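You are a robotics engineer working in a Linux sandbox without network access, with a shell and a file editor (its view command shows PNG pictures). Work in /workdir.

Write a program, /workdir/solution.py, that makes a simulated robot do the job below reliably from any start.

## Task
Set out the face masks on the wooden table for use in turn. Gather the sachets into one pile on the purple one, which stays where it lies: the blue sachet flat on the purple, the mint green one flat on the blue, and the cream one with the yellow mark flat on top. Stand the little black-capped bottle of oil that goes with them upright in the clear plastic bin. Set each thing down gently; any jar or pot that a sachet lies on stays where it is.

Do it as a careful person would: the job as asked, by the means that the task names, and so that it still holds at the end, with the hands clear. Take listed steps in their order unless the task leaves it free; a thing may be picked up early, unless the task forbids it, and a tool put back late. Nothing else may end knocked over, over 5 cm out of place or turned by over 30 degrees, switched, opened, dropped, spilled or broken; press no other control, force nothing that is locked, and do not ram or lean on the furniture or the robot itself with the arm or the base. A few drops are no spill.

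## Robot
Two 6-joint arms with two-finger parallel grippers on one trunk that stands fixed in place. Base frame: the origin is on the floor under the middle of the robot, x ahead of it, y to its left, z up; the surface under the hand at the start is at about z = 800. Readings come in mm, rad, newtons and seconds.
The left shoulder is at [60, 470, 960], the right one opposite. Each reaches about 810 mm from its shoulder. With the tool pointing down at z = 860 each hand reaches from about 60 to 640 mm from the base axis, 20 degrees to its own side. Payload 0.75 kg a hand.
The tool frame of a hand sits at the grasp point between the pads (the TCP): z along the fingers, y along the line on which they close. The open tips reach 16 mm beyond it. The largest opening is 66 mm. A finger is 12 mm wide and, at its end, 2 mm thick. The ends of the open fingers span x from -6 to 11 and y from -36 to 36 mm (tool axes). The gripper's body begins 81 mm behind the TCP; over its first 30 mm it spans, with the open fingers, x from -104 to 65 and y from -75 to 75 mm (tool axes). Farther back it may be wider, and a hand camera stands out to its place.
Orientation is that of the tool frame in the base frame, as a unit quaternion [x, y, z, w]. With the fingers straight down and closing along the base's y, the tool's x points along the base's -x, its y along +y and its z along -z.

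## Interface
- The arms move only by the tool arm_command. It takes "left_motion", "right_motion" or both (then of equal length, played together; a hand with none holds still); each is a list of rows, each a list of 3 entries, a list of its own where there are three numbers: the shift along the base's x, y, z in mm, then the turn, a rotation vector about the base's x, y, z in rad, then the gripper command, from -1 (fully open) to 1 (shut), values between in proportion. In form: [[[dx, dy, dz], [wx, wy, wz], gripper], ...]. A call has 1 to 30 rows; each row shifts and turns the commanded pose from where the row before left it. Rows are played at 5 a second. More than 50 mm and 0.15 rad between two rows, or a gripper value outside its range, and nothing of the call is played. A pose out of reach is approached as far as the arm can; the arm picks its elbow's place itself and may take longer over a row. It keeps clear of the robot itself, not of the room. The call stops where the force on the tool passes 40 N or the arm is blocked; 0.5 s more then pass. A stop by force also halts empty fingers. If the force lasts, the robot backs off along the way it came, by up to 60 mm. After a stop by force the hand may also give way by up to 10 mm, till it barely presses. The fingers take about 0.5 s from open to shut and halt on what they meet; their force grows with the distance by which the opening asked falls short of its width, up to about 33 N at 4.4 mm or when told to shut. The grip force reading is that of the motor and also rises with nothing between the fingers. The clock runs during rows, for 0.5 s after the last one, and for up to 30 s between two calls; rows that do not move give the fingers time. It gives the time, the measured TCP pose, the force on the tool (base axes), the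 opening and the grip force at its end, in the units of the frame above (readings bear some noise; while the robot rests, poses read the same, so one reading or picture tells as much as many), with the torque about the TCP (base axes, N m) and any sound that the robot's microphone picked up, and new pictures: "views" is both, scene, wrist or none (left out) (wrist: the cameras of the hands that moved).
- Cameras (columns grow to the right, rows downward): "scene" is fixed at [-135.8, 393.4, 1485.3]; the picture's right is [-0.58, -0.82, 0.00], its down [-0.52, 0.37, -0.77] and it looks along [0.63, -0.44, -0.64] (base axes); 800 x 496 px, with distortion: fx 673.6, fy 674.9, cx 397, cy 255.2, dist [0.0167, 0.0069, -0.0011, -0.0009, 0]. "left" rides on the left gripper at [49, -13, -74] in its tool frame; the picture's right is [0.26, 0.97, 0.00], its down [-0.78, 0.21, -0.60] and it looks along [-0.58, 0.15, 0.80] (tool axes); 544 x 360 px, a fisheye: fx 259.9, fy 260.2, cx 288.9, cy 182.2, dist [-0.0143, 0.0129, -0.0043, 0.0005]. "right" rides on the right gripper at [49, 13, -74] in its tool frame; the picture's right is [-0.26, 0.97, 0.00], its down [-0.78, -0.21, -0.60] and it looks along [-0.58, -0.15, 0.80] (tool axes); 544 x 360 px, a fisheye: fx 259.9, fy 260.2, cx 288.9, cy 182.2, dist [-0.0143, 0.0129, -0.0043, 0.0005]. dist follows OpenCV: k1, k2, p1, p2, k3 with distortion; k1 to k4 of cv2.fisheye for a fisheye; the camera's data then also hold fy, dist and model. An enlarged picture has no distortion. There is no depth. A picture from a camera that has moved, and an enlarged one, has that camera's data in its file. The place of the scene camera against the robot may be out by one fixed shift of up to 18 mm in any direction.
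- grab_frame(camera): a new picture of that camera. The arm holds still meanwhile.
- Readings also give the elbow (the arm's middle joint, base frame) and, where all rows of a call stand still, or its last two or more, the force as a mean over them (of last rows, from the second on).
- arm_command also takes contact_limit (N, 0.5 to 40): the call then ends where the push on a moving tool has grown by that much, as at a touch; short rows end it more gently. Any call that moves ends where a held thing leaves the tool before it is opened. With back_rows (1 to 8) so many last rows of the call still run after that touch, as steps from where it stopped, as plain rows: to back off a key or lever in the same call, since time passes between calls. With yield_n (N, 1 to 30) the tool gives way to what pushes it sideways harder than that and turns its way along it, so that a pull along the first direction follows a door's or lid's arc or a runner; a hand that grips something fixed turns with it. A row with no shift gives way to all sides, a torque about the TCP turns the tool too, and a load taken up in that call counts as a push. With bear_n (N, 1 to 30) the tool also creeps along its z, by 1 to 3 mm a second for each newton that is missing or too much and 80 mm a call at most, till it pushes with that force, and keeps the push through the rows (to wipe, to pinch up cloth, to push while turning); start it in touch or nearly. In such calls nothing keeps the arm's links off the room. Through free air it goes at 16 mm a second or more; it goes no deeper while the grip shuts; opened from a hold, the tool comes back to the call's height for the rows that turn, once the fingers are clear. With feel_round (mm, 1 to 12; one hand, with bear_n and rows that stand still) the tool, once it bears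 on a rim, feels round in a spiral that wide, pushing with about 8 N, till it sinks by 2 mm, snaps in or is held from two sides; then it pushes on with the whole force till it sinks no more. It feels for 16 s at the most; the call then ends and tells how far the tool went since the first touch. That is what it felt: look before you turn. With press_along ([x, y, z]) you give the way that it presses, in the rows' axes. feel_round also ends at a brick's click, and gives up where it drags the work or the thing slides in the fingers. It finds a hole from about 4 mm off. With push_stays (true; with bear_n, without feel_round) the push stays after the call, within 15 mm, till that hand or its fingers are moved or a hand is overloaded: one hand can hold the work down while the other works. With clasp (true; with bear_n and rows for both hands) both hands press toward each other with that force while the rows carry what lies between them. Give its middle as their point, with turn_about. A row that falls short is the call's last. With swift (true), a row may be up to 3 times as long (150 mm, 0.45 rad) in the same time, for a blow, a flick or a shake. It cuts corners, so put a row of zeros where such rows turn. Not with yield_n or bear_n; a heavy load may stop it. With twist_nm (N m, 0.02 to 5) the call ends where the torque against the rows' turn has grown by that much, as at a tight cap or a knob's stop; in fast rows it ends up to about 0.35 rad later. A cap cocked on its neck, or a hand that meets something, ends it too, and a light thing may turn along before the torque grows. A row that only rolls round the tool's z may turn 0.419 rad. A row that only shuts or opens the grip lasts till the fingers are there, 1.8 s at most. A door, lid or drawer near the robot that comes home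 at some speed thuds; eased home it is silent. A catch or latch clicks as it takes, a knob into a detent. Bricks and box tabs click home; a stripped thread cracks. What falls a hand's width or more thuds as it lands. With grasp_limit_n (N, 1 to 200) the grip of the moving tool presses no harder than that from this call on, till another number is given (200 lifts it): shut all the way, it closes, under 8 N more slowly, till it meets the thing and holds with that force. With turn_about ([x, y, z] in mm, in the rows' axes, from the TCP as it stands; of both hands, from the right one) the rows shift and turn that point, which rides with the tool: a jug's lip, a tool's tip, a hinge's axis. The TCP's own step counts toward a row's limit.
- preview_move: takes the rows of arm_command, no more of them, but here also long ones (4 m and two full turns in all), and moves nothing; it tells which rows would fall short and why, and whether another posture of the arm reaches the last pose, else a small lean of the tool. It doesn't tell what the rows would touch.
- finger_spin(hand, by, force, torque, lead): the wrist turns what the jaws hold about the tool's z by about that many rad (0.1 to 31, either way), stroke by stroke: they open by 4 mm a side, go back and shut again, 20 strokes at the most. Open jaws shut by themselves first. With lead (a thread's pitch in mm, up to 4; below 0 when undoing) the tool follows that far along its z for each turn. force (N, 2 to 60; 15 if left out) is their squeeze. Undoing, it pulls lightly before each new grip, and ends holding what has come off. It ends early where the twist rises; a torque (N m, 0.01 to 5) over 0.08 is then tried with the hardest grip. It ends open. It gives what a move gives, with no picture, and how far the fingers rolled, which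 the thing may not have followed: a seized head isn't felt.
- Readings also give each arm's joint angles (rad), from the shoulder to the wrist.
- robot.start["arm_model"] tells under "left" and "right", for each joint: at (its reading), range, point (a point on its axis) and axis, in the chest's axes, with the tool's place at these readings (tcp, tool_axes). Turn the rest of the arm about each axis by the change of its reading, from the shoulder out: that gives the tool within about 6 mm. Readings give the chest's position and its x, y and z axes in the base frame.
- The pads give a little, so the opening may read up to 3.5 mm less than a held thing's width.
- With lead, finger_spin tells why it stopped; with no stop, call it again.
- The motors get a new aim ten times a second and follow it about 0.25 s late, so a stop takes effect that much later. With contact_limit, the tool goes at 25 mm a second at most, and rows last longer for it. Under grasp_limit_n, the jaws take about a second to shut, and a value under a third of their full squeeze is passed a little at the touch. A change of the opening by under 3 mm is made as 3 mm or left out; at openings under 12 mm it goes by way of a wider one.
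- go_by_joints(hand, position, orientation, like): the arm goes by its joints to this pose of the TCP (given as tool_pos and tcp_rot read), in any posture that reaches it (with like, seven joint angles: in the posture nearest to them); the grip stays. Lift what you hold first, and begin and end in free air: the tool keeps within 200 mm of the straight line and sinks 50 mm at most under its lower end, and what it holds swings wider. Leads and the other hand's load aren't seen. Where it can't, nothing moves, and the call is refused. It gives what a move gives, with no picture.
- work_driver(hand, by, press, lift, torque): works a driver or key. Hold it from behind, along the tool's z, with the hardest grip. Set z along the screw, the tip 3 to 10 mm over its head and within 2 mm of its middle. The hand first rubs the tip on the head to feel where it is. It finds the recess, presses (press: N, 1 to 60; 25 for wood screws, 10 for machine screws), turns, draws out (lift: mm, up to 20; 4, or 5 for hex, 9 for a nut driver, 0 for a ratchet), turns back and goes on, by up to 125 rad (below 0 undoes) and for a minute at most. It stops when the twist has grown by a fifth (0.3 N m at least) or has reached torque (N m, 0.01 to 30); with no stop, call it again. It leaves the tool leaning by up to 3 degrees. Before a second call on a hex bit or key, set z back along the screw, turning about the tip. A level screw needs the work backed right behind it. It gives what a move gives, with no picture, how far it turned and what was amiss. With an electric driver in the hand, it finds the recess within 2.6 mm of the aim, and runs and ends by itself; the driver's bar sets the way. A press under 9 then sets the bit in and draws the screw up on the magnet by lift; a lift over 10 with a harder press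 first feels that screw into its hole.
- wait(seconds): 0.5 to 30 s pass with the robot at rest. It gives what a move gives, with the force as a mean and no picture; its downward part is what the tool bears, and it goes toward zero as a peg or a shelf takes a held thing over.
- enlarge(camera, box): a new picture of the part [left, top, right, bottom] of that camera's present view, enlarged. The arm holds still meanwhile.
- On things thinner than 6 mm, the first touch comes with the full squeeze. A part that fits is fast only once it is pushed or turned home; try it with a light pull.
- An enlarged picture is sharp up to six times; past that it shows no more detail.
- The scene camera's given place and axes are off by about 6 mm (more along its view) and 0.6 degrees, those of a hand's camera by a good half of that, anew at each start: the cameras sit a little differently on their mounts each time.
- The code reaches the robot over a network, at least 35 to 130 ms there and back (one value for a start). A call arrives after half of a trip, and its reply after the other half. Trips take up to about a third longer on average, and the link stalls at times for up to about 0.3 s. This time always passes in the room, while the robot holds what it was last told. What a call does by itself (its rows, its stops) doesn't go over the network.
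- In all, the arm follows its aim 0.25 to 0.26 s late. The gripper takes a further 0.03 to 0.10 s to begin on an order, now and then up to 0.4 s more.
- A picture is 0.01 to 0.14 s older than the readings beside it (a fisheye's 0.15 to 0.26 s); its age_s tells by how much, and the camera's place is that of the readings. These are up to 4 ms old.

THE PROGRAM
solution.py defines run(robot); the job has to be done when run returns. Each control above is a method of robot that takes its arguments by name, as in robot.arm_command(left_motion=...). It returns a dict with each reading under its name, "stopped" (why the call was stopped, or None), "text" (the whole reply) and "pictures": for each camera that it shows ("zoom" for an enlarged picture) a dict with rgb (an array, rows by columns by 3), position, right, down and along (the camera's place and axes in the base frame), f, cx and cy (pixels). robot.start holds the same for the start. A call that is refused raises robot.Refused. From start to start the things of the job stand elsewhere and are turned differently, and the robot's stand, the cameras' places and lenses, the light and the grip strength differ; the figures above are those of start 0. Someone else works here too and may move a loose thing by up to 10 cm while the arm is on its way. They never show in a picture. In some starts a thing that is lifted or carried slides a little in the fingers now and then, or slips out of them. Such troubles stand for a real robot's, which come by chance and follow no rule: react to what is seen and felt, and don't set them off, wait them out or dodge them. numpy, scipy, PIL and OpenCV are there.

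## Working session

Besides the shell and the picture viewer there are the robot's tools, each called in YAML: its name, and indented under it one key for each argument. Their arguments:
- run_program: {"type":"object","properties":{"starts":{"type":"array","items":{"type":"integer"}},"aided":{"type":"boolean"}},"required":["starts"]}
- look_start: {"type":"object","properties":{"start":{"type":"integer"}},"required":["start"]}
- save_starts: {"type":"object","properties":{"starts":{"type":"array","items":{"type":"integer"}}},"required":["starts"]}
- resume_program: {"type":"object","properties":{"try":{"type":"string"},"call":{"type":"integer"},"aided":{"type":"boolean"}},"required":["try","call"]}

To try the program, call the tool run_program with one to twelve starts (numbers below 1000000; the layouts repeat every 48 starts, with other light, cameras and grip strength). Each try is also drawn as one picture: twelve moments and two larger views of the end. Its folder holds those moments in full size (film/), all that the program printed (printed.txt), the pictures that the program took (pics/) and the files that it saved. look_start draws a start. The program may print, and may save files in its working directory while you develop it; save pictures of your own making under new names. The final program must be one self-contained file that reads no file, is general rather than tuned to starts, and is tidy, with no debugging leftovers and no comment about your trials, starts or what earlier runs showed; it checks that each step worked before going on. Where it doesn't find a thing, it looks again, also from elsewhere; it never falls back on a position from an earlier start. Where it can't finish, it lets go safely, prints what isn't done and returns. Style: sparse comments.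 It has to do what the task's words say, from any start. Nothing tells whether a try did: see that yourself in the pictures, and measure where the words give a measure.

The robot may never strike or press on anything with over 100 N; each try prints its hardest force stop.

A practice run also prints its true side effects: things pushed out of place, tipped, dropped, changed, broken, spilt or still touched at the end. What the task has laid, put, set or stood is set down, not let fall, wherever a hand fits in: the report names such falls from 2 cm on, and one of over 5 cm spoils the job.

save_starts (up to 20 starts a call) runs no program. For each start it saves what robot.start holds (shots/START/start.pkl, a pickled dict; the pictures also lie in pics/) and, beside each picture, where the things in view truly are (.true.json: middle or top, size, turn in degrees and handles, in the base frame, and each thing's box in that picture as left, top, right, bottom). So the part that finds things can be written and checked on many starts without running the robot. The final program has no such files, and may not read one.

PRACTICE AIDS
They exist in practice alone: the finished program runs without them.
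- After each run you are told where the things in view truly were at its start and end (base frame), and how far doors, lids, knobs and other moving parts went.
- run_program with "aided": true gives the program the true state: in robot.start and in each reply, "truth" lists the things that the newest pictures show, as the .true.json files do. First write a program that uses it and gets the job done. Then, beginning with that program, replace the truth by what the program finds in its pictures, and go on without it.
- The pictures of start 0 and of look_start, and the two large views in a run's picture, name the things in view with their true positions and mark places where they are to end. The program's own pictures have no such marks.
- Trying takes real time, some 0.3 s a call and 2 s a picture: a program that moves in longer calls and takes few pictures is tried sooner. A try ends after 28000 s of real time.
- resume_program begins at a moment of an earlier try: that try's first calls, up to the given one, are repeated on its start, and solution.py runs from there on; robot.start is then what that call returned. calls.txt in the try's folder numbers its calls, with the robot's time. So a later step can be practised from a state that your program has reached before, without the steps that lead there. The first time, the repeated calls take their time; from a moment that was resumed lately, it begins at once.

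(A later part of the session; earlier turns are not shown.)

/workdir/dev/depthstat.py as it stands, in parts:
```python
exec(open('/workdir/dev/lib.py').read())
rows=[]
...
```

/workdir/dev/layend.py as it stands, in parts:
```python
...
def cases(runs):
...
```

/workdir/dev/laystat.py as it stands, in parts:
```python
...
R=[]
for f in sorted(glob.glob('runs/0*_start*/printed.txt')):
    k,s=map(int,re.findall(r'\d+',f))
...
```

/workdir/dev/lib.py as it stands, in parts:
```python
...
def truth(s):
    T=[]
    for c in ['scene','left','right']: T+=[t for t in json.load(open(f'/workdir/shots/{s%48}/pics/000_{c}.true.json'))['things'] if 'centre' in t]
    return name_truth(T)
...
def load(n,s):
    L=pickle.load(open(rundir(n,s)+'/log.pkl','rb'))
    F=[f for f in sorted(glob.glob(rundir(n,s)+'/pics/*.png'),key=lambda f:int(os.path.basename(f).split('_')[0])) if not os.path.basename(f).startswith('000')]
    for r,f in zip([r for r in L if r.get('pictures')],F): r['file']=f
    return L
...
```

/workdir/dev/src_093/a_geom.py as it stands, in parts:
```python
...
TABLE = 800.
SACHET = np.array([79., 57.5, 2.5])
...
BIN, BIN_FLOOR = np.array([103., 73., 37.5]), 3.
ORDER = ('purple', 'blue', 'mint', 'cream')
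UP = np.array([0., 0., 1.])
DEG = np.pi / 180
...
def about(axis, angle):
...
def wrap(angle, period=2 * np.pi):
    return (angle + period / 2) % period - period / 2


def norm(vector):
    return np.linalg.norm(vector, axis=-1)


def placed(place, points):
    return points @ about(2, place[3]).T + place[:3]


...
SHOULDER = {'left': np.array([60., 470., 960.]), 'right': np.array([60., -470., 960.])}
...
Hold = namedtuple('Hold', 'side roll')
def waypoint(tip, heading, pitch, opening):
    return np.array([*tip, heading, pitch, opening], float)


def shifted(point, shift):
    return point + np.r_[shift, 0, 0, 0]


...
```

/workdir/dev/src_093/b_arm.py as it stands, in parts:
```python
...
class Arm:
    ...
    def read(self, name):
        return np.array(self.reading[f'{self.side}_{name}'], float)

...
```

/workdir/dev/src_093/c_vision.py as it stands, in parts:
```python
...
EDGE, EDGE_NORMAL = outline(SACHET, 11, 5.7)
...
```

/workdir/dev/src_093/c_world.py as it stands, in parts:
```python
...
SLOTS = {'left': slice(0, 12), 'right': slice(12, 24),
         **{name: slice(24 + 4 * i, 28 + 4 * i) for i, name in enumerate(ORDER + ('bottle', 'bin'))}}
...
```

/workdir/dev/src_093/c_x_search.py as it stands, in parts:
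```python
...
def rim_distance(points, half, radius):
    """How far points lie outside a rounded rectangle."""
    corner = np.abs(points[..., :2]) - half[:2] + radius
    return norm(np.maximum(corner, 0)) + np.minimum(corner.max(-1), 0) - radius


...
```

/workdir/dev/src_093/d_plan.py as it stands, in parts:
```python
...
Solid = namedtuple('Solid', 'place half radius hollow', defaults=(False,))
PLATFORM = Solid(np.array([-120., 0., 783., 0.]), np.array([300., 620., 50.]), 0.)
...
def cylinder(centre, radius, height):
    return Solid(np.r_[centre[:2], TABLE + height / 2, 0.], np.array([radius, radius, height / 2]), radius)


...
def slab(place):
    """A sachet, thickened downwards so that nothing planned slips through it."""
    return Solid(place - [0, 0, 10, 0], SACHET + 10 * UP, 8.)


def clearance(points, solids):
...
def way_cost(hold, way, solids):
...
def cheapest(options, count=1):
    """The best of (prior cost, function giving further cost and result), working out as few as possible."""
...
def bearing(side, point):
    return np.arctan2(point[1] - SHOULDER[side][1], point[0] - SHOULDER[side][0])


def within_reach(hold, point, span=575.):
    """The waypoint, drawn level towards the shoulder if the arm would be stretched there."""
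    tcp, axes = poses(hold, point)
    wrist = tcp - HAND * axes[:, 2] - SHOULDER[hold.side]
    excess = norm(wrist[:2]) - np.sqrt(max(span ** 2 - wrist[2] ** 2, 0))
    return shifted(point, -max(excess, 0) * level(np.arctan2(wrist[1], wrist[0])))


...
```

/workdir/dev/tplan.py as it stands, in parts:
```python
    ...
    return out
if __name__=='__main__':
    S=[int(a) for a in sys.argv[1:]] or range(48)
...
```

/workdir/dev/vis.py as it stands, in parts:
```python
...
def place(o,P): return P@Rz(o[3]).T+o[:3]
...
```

View /workdir/view/a.png

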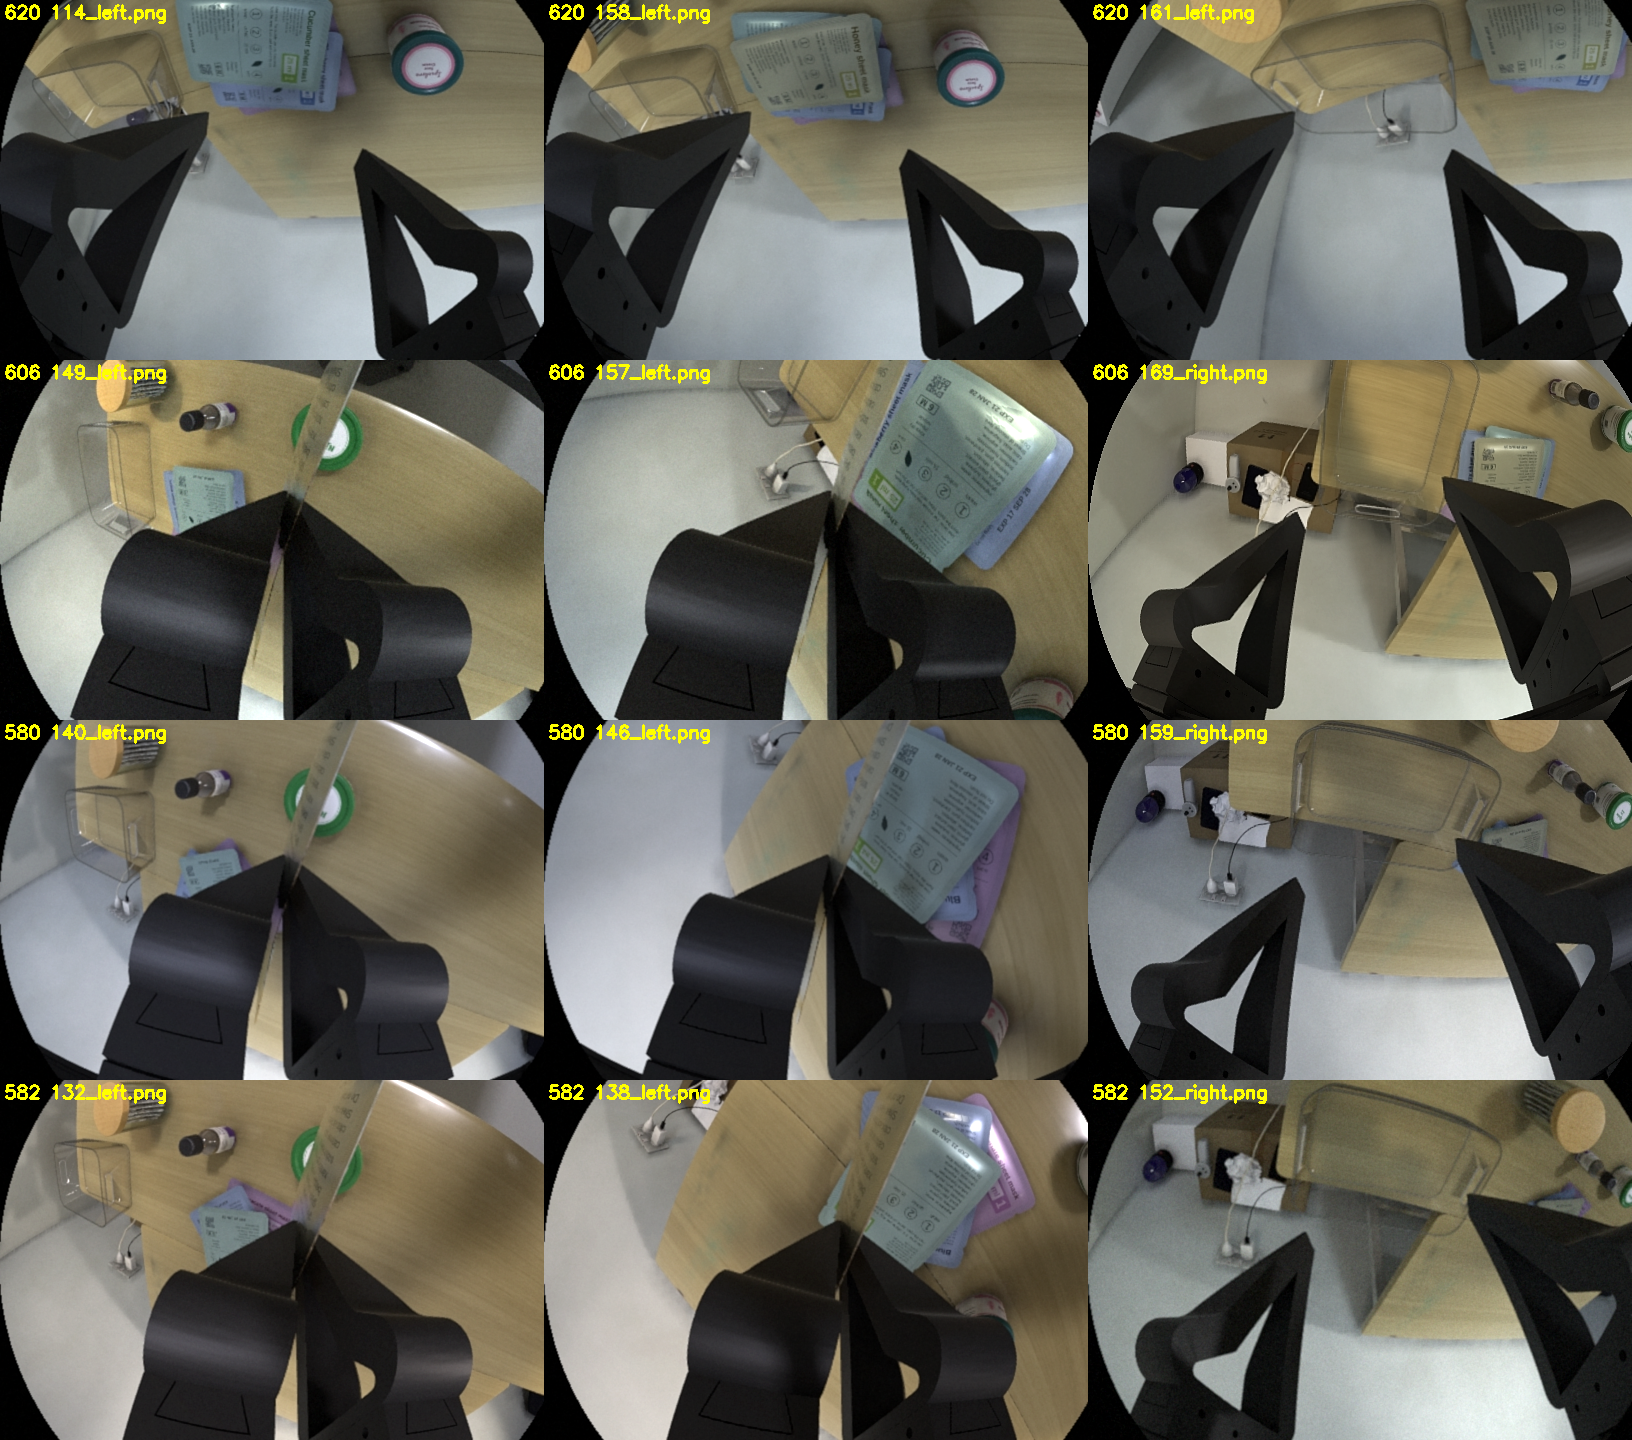

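```bash
cd /workdir && ls dev src; for f in dev/spy_nudge.py dev/spy.py dev/mk.sh dev/lib.py dev/only_blue.py; do echo "=== $f"; cat $f; done; grep -l -i -E "square|push|nudge" dev/*.py dev/src_*/* | head -20
```

```text
dev:
aid.py
arc.py
arc2.py
arm.py
base.py
bfalse.py
bite.py
bpics.py
bpics2.py
brute.py
brute2.py
bs.npy
bseek.py
bsurvey.py
bsurvey2.py
calls.py
casts.npy
casts.py
deep.py
depthstat.py
e1.py
e2.py
e3.py
e4.py
e5.py
e6.py
ed.py
ends.py
fallen.py
fallen2.py
fallen3.py
final_058.py
final_067.py
final_072.py
final_093.py
fits.py
fitstat.py
fitstat2.py
fitstat3.py
fspan.py
gaps.py
giveup.py
gscore.py
hangs.py
heldpics.py
hook.py
justbottle.py
l1.py
l2.py
lagdata.py
layend.py
laystat.py
ld.py
lib.py
limit.py
lowgrip.py
mk.sh
nobottle.py
offs.py
only_blue.py
only_bottle.py
only_survey.py
pivot.py
plans.py
probe.py
rel.py
room0.py
room1.py
room2.py
seefilm.py
seepics.py
shift.py
side.py
soft.py
spy.py
spy_arc.py
spy_bite.py
spy_nudge.py
spy_slide.py
src_015
src_019
src_022
src_030
src_033
src_039
src_047
src_057
src_058
src_067
src_072
src_093
stages.py
stages_fast.py
stagestat.py
strict.pkl
strict.py
survey_err.py
tb.py
theld.py
tlying.py
top.py
topple.py
topple_bin.py
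tp2.py
tplan.py
tplan_pre.py
track.py
tsurvey.py
vis.py
whyplan.py
whyseek.py
wood.npy
woodstat.py
woodstat2.py
x1.py
x2.py

src:
a_geom.py
b_arm.py
c_vision.py
c_world.py
c_x_search.py
d_plan.py
e_job.py
=== dev/spy_nudge.py


_c=Job.centre
def _centre(self,name):
    def tr():
        T=sorted({tuple(map(int,t['centre'])) for t in TAP.truth or [] if t['name']=='face mask sachet' and 'centre' in t and t['centre'][2]<830},key=lambda c:c[2]); return T
    print('\nbefore',(self.world[name]-self.world['purple'])[:2].round(),tr(),'#%d'%TAP.n,end=' ')
    _c(self,name)
    print('\nafter',(self.world[name]-self.world['purple'])[:2].round(),tr(),'#%d'%TAP.n,end=' ')
Job.centre=_centre
_pn=plan_nudge
def plan_nudge(*a):
    r=_pn(*a); print('N',r and (r.hold.side[0],round(r.heading/DEG),round(r.pitch/DEG),r.back),end=' '); return r
=== dev/spy.py


def _spy():
    S=type('S',(),{})()
    def wrapm(cls,name,before=None,after=None):
        f=getattr(cls,name)
        def g(self,*a,**k):
            if before: before(self,*a,**k)
            r=f(self,*a,**k)
            if after: after(self,r,*a,**k)
            return r
        setattr(cls,name,g)
    def look(self,r,arm,watch=None,least=.4,**kw):
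        w=self.world
        TAP.mark('look',side=arm.side,kw=dict(kw,watch=watch,load=bool(self.load)),ok=r,mean=w.mean.copy(),known=set(w.known),slack=self.shots[-1].slack,spread=w.spread.copy())
    wrapm(Job,'look',after=look)
    def misses(self,r,shot,name,sa,fitting,least):
        f=fitting/max(shot.open_edge(name,sa),36)
        if f<.5 or r: print('<%s%.2f w%.2f?%d>'%(name[:2],f,shot.share(shot.wood(),name,sa),TAP.n),end='')
    wrapm(Job,'misses',after=misses)
    wrapm(Job,'survey',after=lambda self,r: print('views',len(self.shots),end=''))
    def pick(self,name,g):
        print('\n'+name[:2],'%s%s f%d p%d'%(g.hold.side[0],'u' if g.hold.roll*OUTWARD[g.hold.side]<0 else 'd',round(g.angle/DEG)%180,round(g.pitch/DEG)),end=' ')
        TAP.mark('pick',name=name,grasp=tuple(g[1:]))
    wrapm(Job,'pick',pick)
    def lay(self,name,l,least):
        S.job=self; S.h=self.world['purple'][3]+l.turn; S.g=self.load; S.yaw=S.h-self.load.angle; S.first=True; S.off=l.offset
        print('>%+d p%d/%d s%d'%(round(wrap(S.h)/DEG),round(l.pitch/DEG),round(l.hang/DEG),l.slide)+' o%d'%round(norm(l.offset))*int(norm(l.offset)>0),end=' ')
    wrapm(Job,'lay',lay)
    def check(self,r,name):
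        t=(self.world['purple']+self.world[self.piled[-2]])/2+np.r_[S.off,0]; e=((self.world[name]-t)[:3]@about(2,S.h))[:2]; tw=wrap(self.world[name][3]-S.yaw,np.pi)/DEG
        print('(%d %d t%d)'%(*e.round(),round(tw)),end=' ')
        if S.first: TAP.mark('laid',name=name,e=e,tw=tw,angle=S.g.angle,side=S.g.hold.side,roll=S.g.hold.roll)
        S.first=False
    wrapm(Job,'check_sachet',after=check)
    wrapm(Job,'take_bottle',lambda self,r: print('\nbottle %s p%d'%(r.hold.side[0],round(r.pitch/DEG)),end=' '),lambda self,_,r: print('w%.1f'%self.arms[r.hold.side].read('width'),end=' '))
    wrapm(Arm,'lower',after=lambda self,r,*a: print('w%.1f dz%.0f'%(self.read('width'),r),end=' '))
    wrapm(Shot,'tint',after=lambda self,r,name,sa: print('T%.2f'%r,end=' ') if len(sa)==1 and not r<.2 else 0)
    _play=Arm.play
    def play(self,aims,*a):
        if 'left the tool' in (self.reading.get('stopped') or '') and self.opening==PINCH: print('~%d'%TAP.n,end=' ')
        _play(self,aims,*a)
    Arm.play=play
    wrapm(Arm,'pinch',after=lambda self,r: print('w%.1f/%d'%(self.read('width'),self.read('finger_force')),end=' '))
    wrapm(Job,'back_off',lambda self: print('@%d'%TAP.n,end=' '))
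_spy()
=== dev/mk.sh
#!/bin/bash
cd /workdir; cat src/[a-y]_*.py "$@" dev/hook.py > solution.py; python -m py_compile solution.py
=== dev/lib.py
import glob,json,pickle,time,os,sys
for f in sorted(glob.glob('/workdir/src/[a-y]_*.py')): exec(compile(open(f).read(),f,'exec'))
np.set_printoptions(suppress=True,precision=2,linewidth=170)
def name_truth(T):
    o={}; S=sorted({(tuple(t['centre']),t['yaw']) for t in T if t['name']=='face mask sachet' and 'centre' in t and 'yaw' in t})
    for c,y in S:
        n='blue' if c[2]>880 else 'purple' if c[2]<820 else 'mint' if 'cream' in o else 'cream'
        o[n]=np.array([c[0],c[1],c[2]+.5,np.radians(y+90)])
    for t in T:
        if 'centre' not in t: continue
        if t['name']=='oil dropper bottle': o['bottle']=np.array([*t['centre'],0.])
        if t['name']=='clear organiser bin': o['bin']=np.array([*t['centre'],np.radians(t['yaw']+90)])
    return o
def truth(s):
    T=[]
    for c in ['scene','left','right']: T+=[t for t in json.load(open(f'/workdir/shots/{s%48}/pics/000_{c}.true.json'))['things'] if 'centre' in t]
    return name_truth(T)
def start(s): return pickle.load(open(f'/workdir/shots/{s}/start.pkl','rb'))
def show(ims,name,cols=2,scale=1,gain=1):
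    ims=[np.clip(i.astype(float)*gain,0,255).astype(np.uint8) for i in ims]
    ims=[np.dstack([i]*3) if i.ndim==2 else i for i in ims]
    H=max(i.shape[0] for i in ims); W=max(i.shape[1] for i in ims)
    ims=[cv2.copyMakeBorder(i,0,H-i.shape[0],0,W-i.shape[1],cv2.BORDER_CONSTANT) for i in ims]
    while len(ims)%cols: ims.append(ims[0]*0)
    im=np.vstack([np.hstack(ims[i:i+cols]) for i in range(0,len(ims),cols)])
    if scale!=1: im=cv2.resize(im,None,fx=scale,fy=scale,interpolation=cv2.INTER_AREA)
    cv2.imwrite(f'/workdir/view/{name}.png',im[:,:,::-1])
def rundir(n,s): return f'/workdir/runs/{int(n):03d}_start{s}'
def load(n,s):
    L=pickle.load(open(rundir(n,s)+'/log.pkl','rb'))
    F=[f for f in sorted(glob.glob(rundir(n,s)+'/pics/*.png'),key=lambda f:int(os.path.basename(f).split('_')[0])) if not os.path.basename(f).startswith('000')]
    for r,f in zip([r for r in L if r.get('pictures')],F): r['file']=f
    return L
def pic(n,s,rec,key=None):
    key=key or list(rec['pictures'])[0]
    c=dict(rec['pictures'][key]); c['rgb']=cv2.imread(rec['file'])[:,:,::-1].copy(); return c
class FakeArm(Arm):
    def __init__(s,side,reading): s.side=side; s.reading=reading; s.wood_hues=[]
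def shots_of(n,s):
    L=load(n,s); out=[]; last=None
    for i,r in enumerate(L):
        if 'left_tool_pos' in r: last=r
        if r['call'] in('grab_frame','enlarge'):
            nx=L[i+1] if i+1<len(L) and L[i+1]['call']=='mark' else {}
            out.append((r,last,nx))
    return out
def scatter(series,title='',W=520,H=340,xl=None,yl=None):
    im=np.full((H,W,3),255,np.uint8); A=np.concatenate([np.array(p,float).reshape(-1,2) for p,c in series])
    xl=xl or (A[:,0].min(),A[:,0].max()+1e-9); yl=yl or (A[:,1].min(),A[:,1].max()+1e-9)
    f=lambda x,y:(int(40+(x-xl[0])/(xl[1]-xl[0])*(W-50)),int(H-20-(y-yl[0])/(yl[1]-yl[0])*(H-40)))
    for t in np.linspace(0,1,6):
        x=xl[0]+t*(xl[1]-xl[0]); y=yl[0]+t*(yl[1]-yl[0])
        cv2.line(im,f(x,yl[0]),f(x,yl[1]),(225,)*3); cv2.line(im,f(xl[0],y),f(xl[1],y),(225,)*3)
        cv2.putText(im,'%.3g'%x,(f(x,0)[0]-14,H-5),0,.38,(0,0,0)); cv2.putText(im,'%.3g'%y,(1,f(0,y)[1]+4),0,.38,(0,0,0))
    for p,c in series:
        for x,y in np.array(p,float).reshape(-1,2): cv2.circle(im,f(x,y),2,c,-1)
    cv2.putText(im,title,(45,14),0,.5,(0,0,0)); return im
def why(hold,way,solids):
    way=refine(way,20,.15); j,span=inverse(hold.side,*poses(hold,way))
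    elbow,wrist,axes=links(hold.side,j); tcp=wrist+HAND*axes[...,2]
    finger=FINGER+np.multiply.outer(way[:,5]/2,[0,1,0])[:,None]
    fingers=np.concatenate([finger,finger*[1,-1,1]],1)@np.swapaxes(axes,1,2)+tcp[:,None]; body=BODY[hold.side]@np.swapaxes(axes,1,2)+tcp[:,None]
    m=np.minimum(j-LOW,HIGH-j).min(0)
    return 'jump %.2f span %d q5 %.2f lim %.2f(j%d) table %d body %d fing %d arm %d'%(np.abs(np.diff(j,axis=0)).max() if len(j)>1 else 0,span.max(),j[:,4].min(),m.min(),m.argmin(),body[...,2].min()-TABLE,clearance(body,solids),clearance(fingers,solids),clearance(np.linspace(wrist,elbow,8)-40*UP,solids))
def scene(s,n='blue'):
    W=truth(s); i=ORDER.index(n)
    base=[PLATFORM,cylinder(W['bottle'],16,83),Solid(W['bin'],BIN,15.)]+[slab(W[k]) for k in ORDER[i+1:]]
    st={k:cylinder(W[k],37,W[k][2]-802.5) for k in ORDER[1:]}
    return W,base+[v for k,v in st.items() if k!=n],base+list(st.values())
def replay(n,s):
    job=Job.__new__(Job); job.world,job.shots,job.hints,job.stands,job.piled=World(),[],{},{},['purple']
    for r,last,nx in shots_of(n,s):
        sd=list(r['pictures'])[0]; arm=FakeArm(sd,last); arm.shoot=lambda: Shot(pic(n,s,r),arm)
        job.look(arm,seek=ORDER if len(job.shots)<7 else ())
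        yield job,job.shots[-1],r
=== dev/only_blue.py


Job.do=lambda self: [self.attempt(self.survey),self.attempt(self.stack,'blue')][:0]
dev/final_058.py
dev/final_067.py
dev/final_072.py
dev/final_093.py
dev/spy_nudge.py
dev/vis.py
dev/src_015/c_world.py
dev/src_019/c_world.py
dev/src_022/c_world.py
dev/src_022/d_plan.py
dev/src_022/e_job.py
dev/src_030/c_world.py
dev/src_030/d_plan.py
dev/src_030/e_job.py
dev/src_033/c_world.py
dev/src_039/c_world.py
dev/src_047/c_world.py
dev/src_057/c_world.py
dev/src_057/c_x_search.py
dev/src_058/c_world.py
```

```bash
cd /workdir && grep -n -i -A42 "^Nudge" dev/src_030/d_plan.py | head -80; grep -n -A36 "def centre" dev/src_030/e_job.py; for d in runs/02[0-9]_* runs/03[0-3]_*; do if grep -q "^before" $d/printed.txt 2>/dev/null; then echo $d; grep -E "^(before|after|Setback)" $d/printed.txt | cut -c1-220; fi; done | head -120
```

```text
(no output)
```

```bash
cd /workdir && grep -l "plan_nudge" runs/*/solution.py | sed 's/_start.*//' | uniq -c; f=$(grep -l "plan_nudge" runs/*/solution.py | tail -1); echo $f; grep -n -i -A48 "^Nudge" $f | head -90; grep -n -A40 "def centre" $f; for d in runs/*; do if grep -q "^before" $d/printed.txt 2>/dev/null; then echo $d; grep -E "^(before|after|Setback)" $d/printed.txt | cut -c1-220; fi; done | head -120
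```

```text
      5 runs/045
      4 runs/046
runs/046_start202/solution.py
990:Nudge = namedtuple('Nudge', 'hold heading pitch back')
991-PRESS = 6.
992-
993-
994-def nudge_way(nudge, place, goal):
995-    """Waypoints that set the fingertips on a laid sachet (0 to 2), slide it to a goal and leave it."""
996-    height = SACHET[2] + 6 * np.cos(nudge.pitch) - PRESS
997-    on = waypoint(place[:3] - nudge.back * level(nudge.heading) + height * UP, nudge.heading, nudge.pitch, 14)
998-    off = shifted(on, (goal - place)[:3] * [1, 1, 0])
999-    return np.array([within_reach(nudge.hold, shifted(on, 150 * UP)), shifted(on, 40 * UP), on,
1000-                     off, shifted(off, 40 * UP), within_reach(nudge.hold, shifted(off, 150 * UP))])
1001-
1002-
1003-def plan_nudge(place, goal, solids):
1004-    def work_out(nudge):
1005-        return way_cost(nudge.hold, nudge_way(nudge, place, goal), solids), nudge
1006-
1007-    found = cheapest([(abs(aside) / 20 + (80 - pitch) / 10 + back / 15,
1008-                       partial(work_out, Nudge(Hold(side, 0), bearing(side, place) + aside * DEG, pitch * DEG, back)))
1009-                      for side, aside, pitch, back in product(SHOULDER, range(-60, 61, 20), (80, 65, 52, 40), (0, 30))])
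1010-    return found[0][1] if found and found[0][0] < 16 else None
1011-
1012-
1013-Reach = namedtuple('Reach', 'hold heading pitch offset')
1014-ON_THE_SPOT = np.zeros((1, 3))
1015-IN_THE_BIN = np.array([[x, y, 0.] for x in (0, -25, 25, -50, 50) for y in (0, -25, 25)])
1016-
1017-
1018-def lying(bottle):
1019-    return bottle[2] > TABLE + BOTTLE_RADIUS / 2
1020-
1021-
1022-def bottle_way(reach, place, slanted=False):
1023-    """Waypoints down, or along the fingers, to where they are round a bottle at an offset from a place."""
1024-    height = 28 + 12 * np.cos(reach.pitch)
1025-    heading, pitch, offset, opening = reach.heading, reach.pitch, reach.offset + height * UP, 58
1026-    if lying(place):
1027-        offset, opening = np.array([height, 0, 2 + 6 * np.cos(pitch)]), 46
1028-        heading, pitch = place[3] + reach.hold.roll % np.pi, pitch + 90 * DEG
1029-    along = level(heading) * np.cos(pitch) - UP * np.sin(pitch)
1030-    grip = waypoint(placed(place, offset) + TIP * along, heading, pitch, opening)
1031-    near, far = (-85 * along, 30 * UP - 140 * along) if slanted else (90 * UP, 160 * UP)
1032-    return np.array([within_reach(reach.hold, shifted(grip, far)), shifted(grip, near), grip])
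1033-
1034-
1035-def reach_options(hold, pitch, place, offsets, solids, slanted):
1036-    def work_out(reach):
1037-        return way_cost(hold, np.r_[bottle_way(reach, place, slanted), bottle_way(reach, place)[1::-1]], solids), reach
1038-
1394:    def centre(self, name):
1395-        """Slides the first sachet, which may glide on when let go, back over the middle of the purple one."""
1396-        def way():
1397-            return nudge_way(nudge, self.world[name], self.world['purple'])
1398-
1399-        for _ in range(2):
1400-            place, goal = self.world[name], self.world['purple']
1401-            nudge = norm((place - goal)[:2]) > 14 and plan_nudge(place, goal, self.solids())
1402-            if not nudge:
1403-                return
1404-            arm = self.begin(nudge.hold, way()[0])
1405-            self.look(arm)
1406-            arm.go(nudge.hold, way()[:2], exact=True)
1407-            arm.go(nudge.hold, way()[1:4], 4)
1408-            arm.go(nudge.hold, way()[3:], 10)
1409-            self.world.put(name, np.r_[goal[:2], place[2:]], [12, 12, 1, .15])
1410-            self.check_sachet(name)
1411-
1412-    def stack(self, name):
1413-        if name not in self.piled:
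1414-            self.find_sachet(self.piled[-1])
1415-            if self.load:
1416-                self.lay(name, plan_lay(self.load, self.pile(), self.solids()))
1417-            elif self.find_sachet(name)[2] > RAISED:
1418-                self.fetch(name)
1419-            else:
1420-                self.piled.append(name)
1421-        place = self.check_sachet(name)
1422-        if place[2] > RAISED:
1423-            self.piled.pop()
1424-            raise Trouble(f'the {name} sachet is still on its stand')
1425-        if not lies_within(place, self.world[self.piled[-2]], SACHET):
1426-            raise Trouble(f'the {name} sachet lies off the pile')
1427-        if len(self.piled) == 2:
1428-            self.centre(name)
1429-
1430-    # ---- the bottle
1431-
1432-    def bin_floor(self):
1433-        return self.world['bin'] + [0, 0, BIN_FLOOR - BIN[2], 0]
1434-
runs/046_start148
before [ 14. -22.] [(615, 119, 802), (628, 97, 807)] #57 N ('l', -53, 65, 30) (-14 9 t2) 
after [ 0. -5.] [(604, 136, 803), (616, 114, 806)] #68 Done: the sachets are piled and the bottle stands in the bin.
runs/046_start190
before [ 23. -11.] [(578, 159, 802), (601, 148, 806)] #59 N ('l', -31, 65, 0) (-12 13 t10) 
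after [ 2. -1.] [(556, 169, 803), (579, 158, 808)] #68 Done: the sachets are piled and the bottle stands in the bin.
runs/046_start192
before [23. -1.] [(520, 162, 802), (543, 161, 807)] #51 N ('l', -13, 80, 0) (-6 17 t5) 
after [2. 0.] [(498, 162, 803), (522, 162, 806)] #60 Done: the sachets are piled and the bottle stands in the bin.
runs/046_start202
before [21. -7.] [(610, 174, 802), (631, 167, 807)] #55 N ('l', -28, 65, 0) (-8 -3 t6) 
after [ 4. -2.] [(593, 178, 803), (614, 172, 807)] #66 Done: the sachets are piled and the bottle stands in the bin.
```

```bash
cd /workdir && cat dev/hook.py && cat > dev/cases.py <<'E'
exec(open('/workdir/dev/lib.py').read())
import re
C=[];N=0
for d in sorted(glob.glob('runs/0*_start*')):
    k,s=map(int,re.findall(r'\d+',d))
    if k<47 or not os.path.exists(d+'/log.pkl'): continue
    try: L=pickle.load(open(d+'/log.pkl','rb'))
    except Exception: continue
    last=None; i=0
    for r in L:
        if r['call']!='mark': continue
        if r['tag']=='look': last=r
        if r['tag']=='laid':
            N+=1
            P={n:last['mean'][SLOTS[n]] for n in ORDER+('bottle','bin')}
            C.append((k,s,r['name'],P))
pickle.dump(C,open('dev/cases.pkl','wb'))
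print(N)
for k,s,n,P in C:
    j=ORDER.index(n); o=norm((P[n]-P[ORDER[j-1]])[:2])
    if o>22: print(k,s,s%48,n,round(o),round(norm((P[n]-P['purple'])[:2])),'yaw',round(wrap(P[n][3]-P[ORDER[j-1]][3],np.pi)/DEG),'dir',round(np.arctan2(*(P[n]-P[ORDER[j-1]])[1::-1])/DEG))
E
python dev/cases.py
```

```text
import pickle as _pk, time as _time, traceback as _tb
class _Tap:
    def __init__(s, robot):
        s._r = robot; s.start = robot.start; s.Refused = robot.Refused; s.log = []; s.n = 0; s.truth = robot.start.get('truth')
    def mark(s, tag, **kw): s.log.append(dict(call='mark', tag=tag, n=s.n, **kw))
    def __getattr__(s, name):
        f = getattr(s._r, name)
        def call(**kw):
            r = f(**kw); s.n += 1
            d = {k: v for k, v in r.items() if k != 'pictures'}
            d['pictures'] = {c: {k: v for k, v in p.items() if k != 'rgb'} for c, p in (r.get('pictures') or {}).items()}
            d.update(call=name, kw=kw, n=s.n); s.log.append(d)
            if r.get('truth'): s.truth = r['truth']
            return r
        return call
_run = run
def run(robot):
    global TAP
    np.set_printoptions(suppress=True, precision=2, linewidth=200)
    TAP = _Tap(robot); TAP.mark('start', **{k: v for k, v in robot.start.items() if k not in ('pictures', 'arm_model', 'text')})
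    try: _run(TAP)
    except Trouble as e: print('TROUBLE',TAP.n,e)
    except Exception: print(_tb.format_exc()[-400:])
    finally: import resource; print('M%d'%(resource.getrusage(0).ru_maxrss/1024),end=''); _pk.dump(TAP.log, open('log.pkl', 'wb'))
241
47 45 45 blue 31 31 yaw 3 dir 74
47 45 45 cream 29 24 yaw 1 dir 133
48 23 23 cream 22 24 yaw 51 dir -88
50 337 1 mint 25 32 yaw 75 dir 95
50 340 4 blue 37 37 yaw 18 dir -58
50 346 10 blue 27 27 yaw -52 dir -17
50 377 41 blue 25 25 yaw -8 dir -142
56 5088 0 blue 41 41 yaw 85 dir -55
56 5088 0 cream 34 24 yaw 12 dir 128
59 430 46 blue 28 28 yaw -6 dir -35
60 320 32 blue 28 28 yaw -42 dir -28
60 430 46 blue 25 25 yaw -8 dir -34
60 5088 0 blue 42 42 yaw 86 dir -56
60 5088 0 cream 26 19 yaw 4 dir 133
61 327 39 blue 24 24 yaw -82 dir -164
61 337 1 blue 28 28 yaw 35 dir -160
61 430 46 blue 28 28 yaw -12 dir -39
62 377 41 blue 22 22 yaw -9 dir -146
69 480 0 blue 26 26 yaw 42 dir -15
69 500 20 blue 24 24 yaw 59 dir -156
70 0 0 blue 26 26 yaw 40 dir -67
70 528 0 blue 24 24 yaw 42 dir -68
70 576 0 blue 36 36 yaw 88 dir -56
70 624 0 blue 26 26 yaw 41 dir -51
70 672 0 blue 33 33 yaw 44 dir -88
70 720 0 blue 35 35 yaw -89 dir -54
71 0 0 blue 27 27 yaw 41 dir -71
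71 528 0 blue 27 27 yaw 40 dir -68
71 528 0 mint 24 28 yaw -37 dir 46
71 528 0 cream 23 13 yaw -10 dir -170
71 672 0 blue 25 25 yaw 44 dir -71
71 672 0 mint 26 27 yaw -43 dir 44
88 539 11 blue 23 23 yaw 50 dir -163
92 548 20 mint 24 29 yaw -84 dir 134
92 60 12 mint 23 30 yaw 62 dir -74
```

```bash
cd /workdir && cat > dev/tpush.py <<'E'
exec(open('/workdir/dev/lib.py').read())
Push = namedtuple('Push', 'hold heading pitch spot stroke')
FINGERTIP, RUN_UP, GYRATION = 8., 12., 70.

def push_way(push, place, height):
    start = np.r_[placed(place, push.spot)[:2], TABLE + height + 6 * np.cos(push.pitch)]
    first = waypoint(start, push.heading, push.pitch, 5)
    last = shifted(first, about(2, place[3]) @ push.stroke)
    back = shifted(last, (first - last)[:3] * 8 / norm(push.stroke))
    return np.array([within_reach(push.hold, shifted(first, 150 * UP)), shifted(first, 40 * UP), first, last,
                     shifted(back, 8*UP), shifted(back, 40 * UP), within_reach(push.hold, shifted(back, 150 * UP))])

def strokes(place, goal, beneath, solids):
    found = []
    wanted = (goal - place)[:3] * [1, 1, 0] @ about(2, place[3])
    for (point, normal), slant in product(zip(EDGE[::2], EDGE_NORMAL[::2]), (0, -.45, .45)):
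        along = -about(2, slant) @ normal
        drift = (GYRATION ** 2 * along + point * (point @ along)) / (GYRATION ** 2 + point @ point)
        spin = np.cross(point, drift)[2] / GYRATION ** 2
        spot = point + FINGERTIP * normal - RUN_UP * along
        best = None
        for length in np.arange(-RUN_UP, drift @ wanted / (drift @ drift), 2):
            tip = placed(place, spot + (RUN_UP + length) * along)
            moved = np.r_[placed(place, max(length,0) * drift), place[3] + max(length,0) * spin]
            if min(rim_distance((tip - other[:3]) @ about(2, other[3]), SACHET, 8) for other in beneath) < FINGERTIP - 2: break
            if length>0 and clearance(placed(moved, EDGE), solids) < 1: break
            best = (norm(wanted - length * drift) + 20 * abs(length * spin) + 3 * abs(slant), spot, (RUN_UP + length) * along, norm(wanted - length * drift), length*spin/DEG) if length > 5 else None
        if best: found.append(best)
    return sorted(found, key=lambda f: f[0])

def plan_push(place, goal, beneath, solids):
    def work_out(push):
        return way_cost(push.hold, push_way(push, place, 2), solids), push
    S=strokes(place, goal, beneath, solids)
    options=[(left + abs(aside) / 30 + (85 - pitch) / 8, partial(work_out, Push(Hold(side, 0), bearing(side, place) + aside * DEG, pitch * DEG, spot, stroke)))
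             for (left, spot, stroke,*_), side, aside, pitch in product(S[:8], SHOULDER, range(-60, 61, 30), (85, 72, 60, 50))]
    return S,cheapest(options)

if __name__=='__main__':
  for k,s,n,P in pickle.load(open('dev/cases.pkl','rb')):
    j=ORDER.index(n); goal=(P['purple']+P[ORDER[j-1]])/2; o=norm((P[n]-goal)[:2])
    if o<20: continue
    W=truth(s)
    solids=[PLATFORM,cylinder(P['bottle'],16,83),Solid(P['bin'],BIN,16.)]+[slab(W[q]) for q in ORDER[j+1:]]+[cylinder(W[q],37,W[q][2]-802.5) for q in ORDER[1:]]
    t=time.time(); S,f=plan_push(P[n],goal,[P[q] for q in ORDER[:j]],solids)
    print(k,s%48,n,'off',round(o),'yaw',round(wrap(P[n][3]-P[ORDER[j-1]][3],np.pi)/DEG),'|',S and (round(S[0][3]),round(S[0][4])),'|',f and (round(f[0][0]),f[0][1].hold.side,round(f[0][1].pitch/DEG),round(norm(f[0][1].stroke)-RUN_UP)),'%.1fs'%(time.time()-t))
E
python dev/tpush.py
```

```text
47 45 blue off 31 yaw 3 | (7, 4) | (26, 'left', 60, 26) 0.3s
48 23 cream off 23 yaw 51 | (0, 3) | [] 0.3s
50 1 mint off 27 yaw 75 | (16, -4) | (19, 'left', 85, 12) 0.1s
50 4 blue off 37 yaw 18 | (2, -5) | [] 0.3s
50 10 blue off 27 yaw -52 | (2, 11) | (27, 'left', 50, 20) 0.2s
50 41 blue off 25 yaw -8 | (2, 2) | (8, 'right', 72, 24) 0.3s
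56 0 blue off 41 yaw 85 | (9, 0) | (16, 'left', 50, 34) 0.2s
56 0 mint off 27 yaw -87 | (7, -18) | (26, 'left', 50, 18) 0.2s
59 21 blue off 21 yaw 24 | (4, -1) | (16, 'left', 50, 20) 0.2s
59 46 blue off 28 yaw -6 | (4, 1) | (14, 'left', 50, 26) 0.2s
60 32 blue off 28 yaw -42 | (4, 5) | [] 0.2s
60 21 blue off 22 yaw 23 | (3, -1) | (15, 'left', 50, 20) 0.2s
60 46 blue off 25 yaw -8 | (1, -10) | (11, 'left', 50, 22) 0.2s
60 0 blue off 42 yaw 86 | (9, 0) | (16, 'left', 50, 34) 0.2s
61 39 blue off 24 yaw -82 | (2, -10) | (12, 'left', 85, 32) 0.1s
61 1 blue off 28 yaw 35 | (2, -1) | (16, 'left', 72, 26) 0.6s
61 46 blue off 28 yaw -12 | (1, -12) | (15, 'left', 50, 24) 0.2s
62 41 blue off 22 yaw -9 | (1, 0) | (6, 'right', 72, 22) 0.2s
69 0 blue off 26 yaw 42 | (3, 10) | (13, 'left', 60, 30) 0.2s
69 20 blue off 24 yaw 59 | (7, -4) | (12, 'left', 72, 20) 0.2s
70 0 blue off 26 yaw 40 | (2, -1) | (8, 'left', 72, 26) 0.2s
70 0 blue off 21 yaw 42 | (1, -7) | (6, 'left', 72, 26) 0.1s
70 0 blue off 24 yaw 42 | (1, -1) | (6, 'left', 72, 24) 0.2s
70 0 blue off 36 yaw 88 | (8, 0) | (15, 'left', 50, 28) 0.2s
70 0 blue off 26 yaw 41 | (1, -4) | (7, 'left', 60, 26) 0.1s
70 0 blue off 33 yaw 44 | (4, -5) | (15, 'left', 60, 34) 0.3s
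70 0 blue off 35 yaw -89 | (2, 0) | (9, 'left', 50, 34) 0.2s
71 0 blue off 27 yaw 41 | (1, -1) | (7, 'left', 72, 26) 0.2s
71 0 blue off 27 yaw 40 | (1, 1) | (7, 'left', 60, 26) 0.2s
71 0 mint off 23 yaw -37 | (3, 1) | (8, 'left', 60, 20) 0.2s
71 0 blue off 25 yaw 44 | (2, -1) | (8, 'left', 60, 24) 0.2s
71 0 mint off 23 yaw -43 | (0, 3) | (6, 'left', 60, 24) 0.1s
88 11 blue off 23 yaw 50 | (1, 3) | (14, 'left', 85, 22) 0.4s
92 12 blue off 20 yaw 60 | (1, 1) | [] 0.3s
92 20 mint off 26 yaw -84 | (1, 18) | (14, 'left', 72, 48) 0.2s
92 12 mint off 25 yaw 62 | (9, 7) | (34, 'right', 85, 34) 0.3s
```

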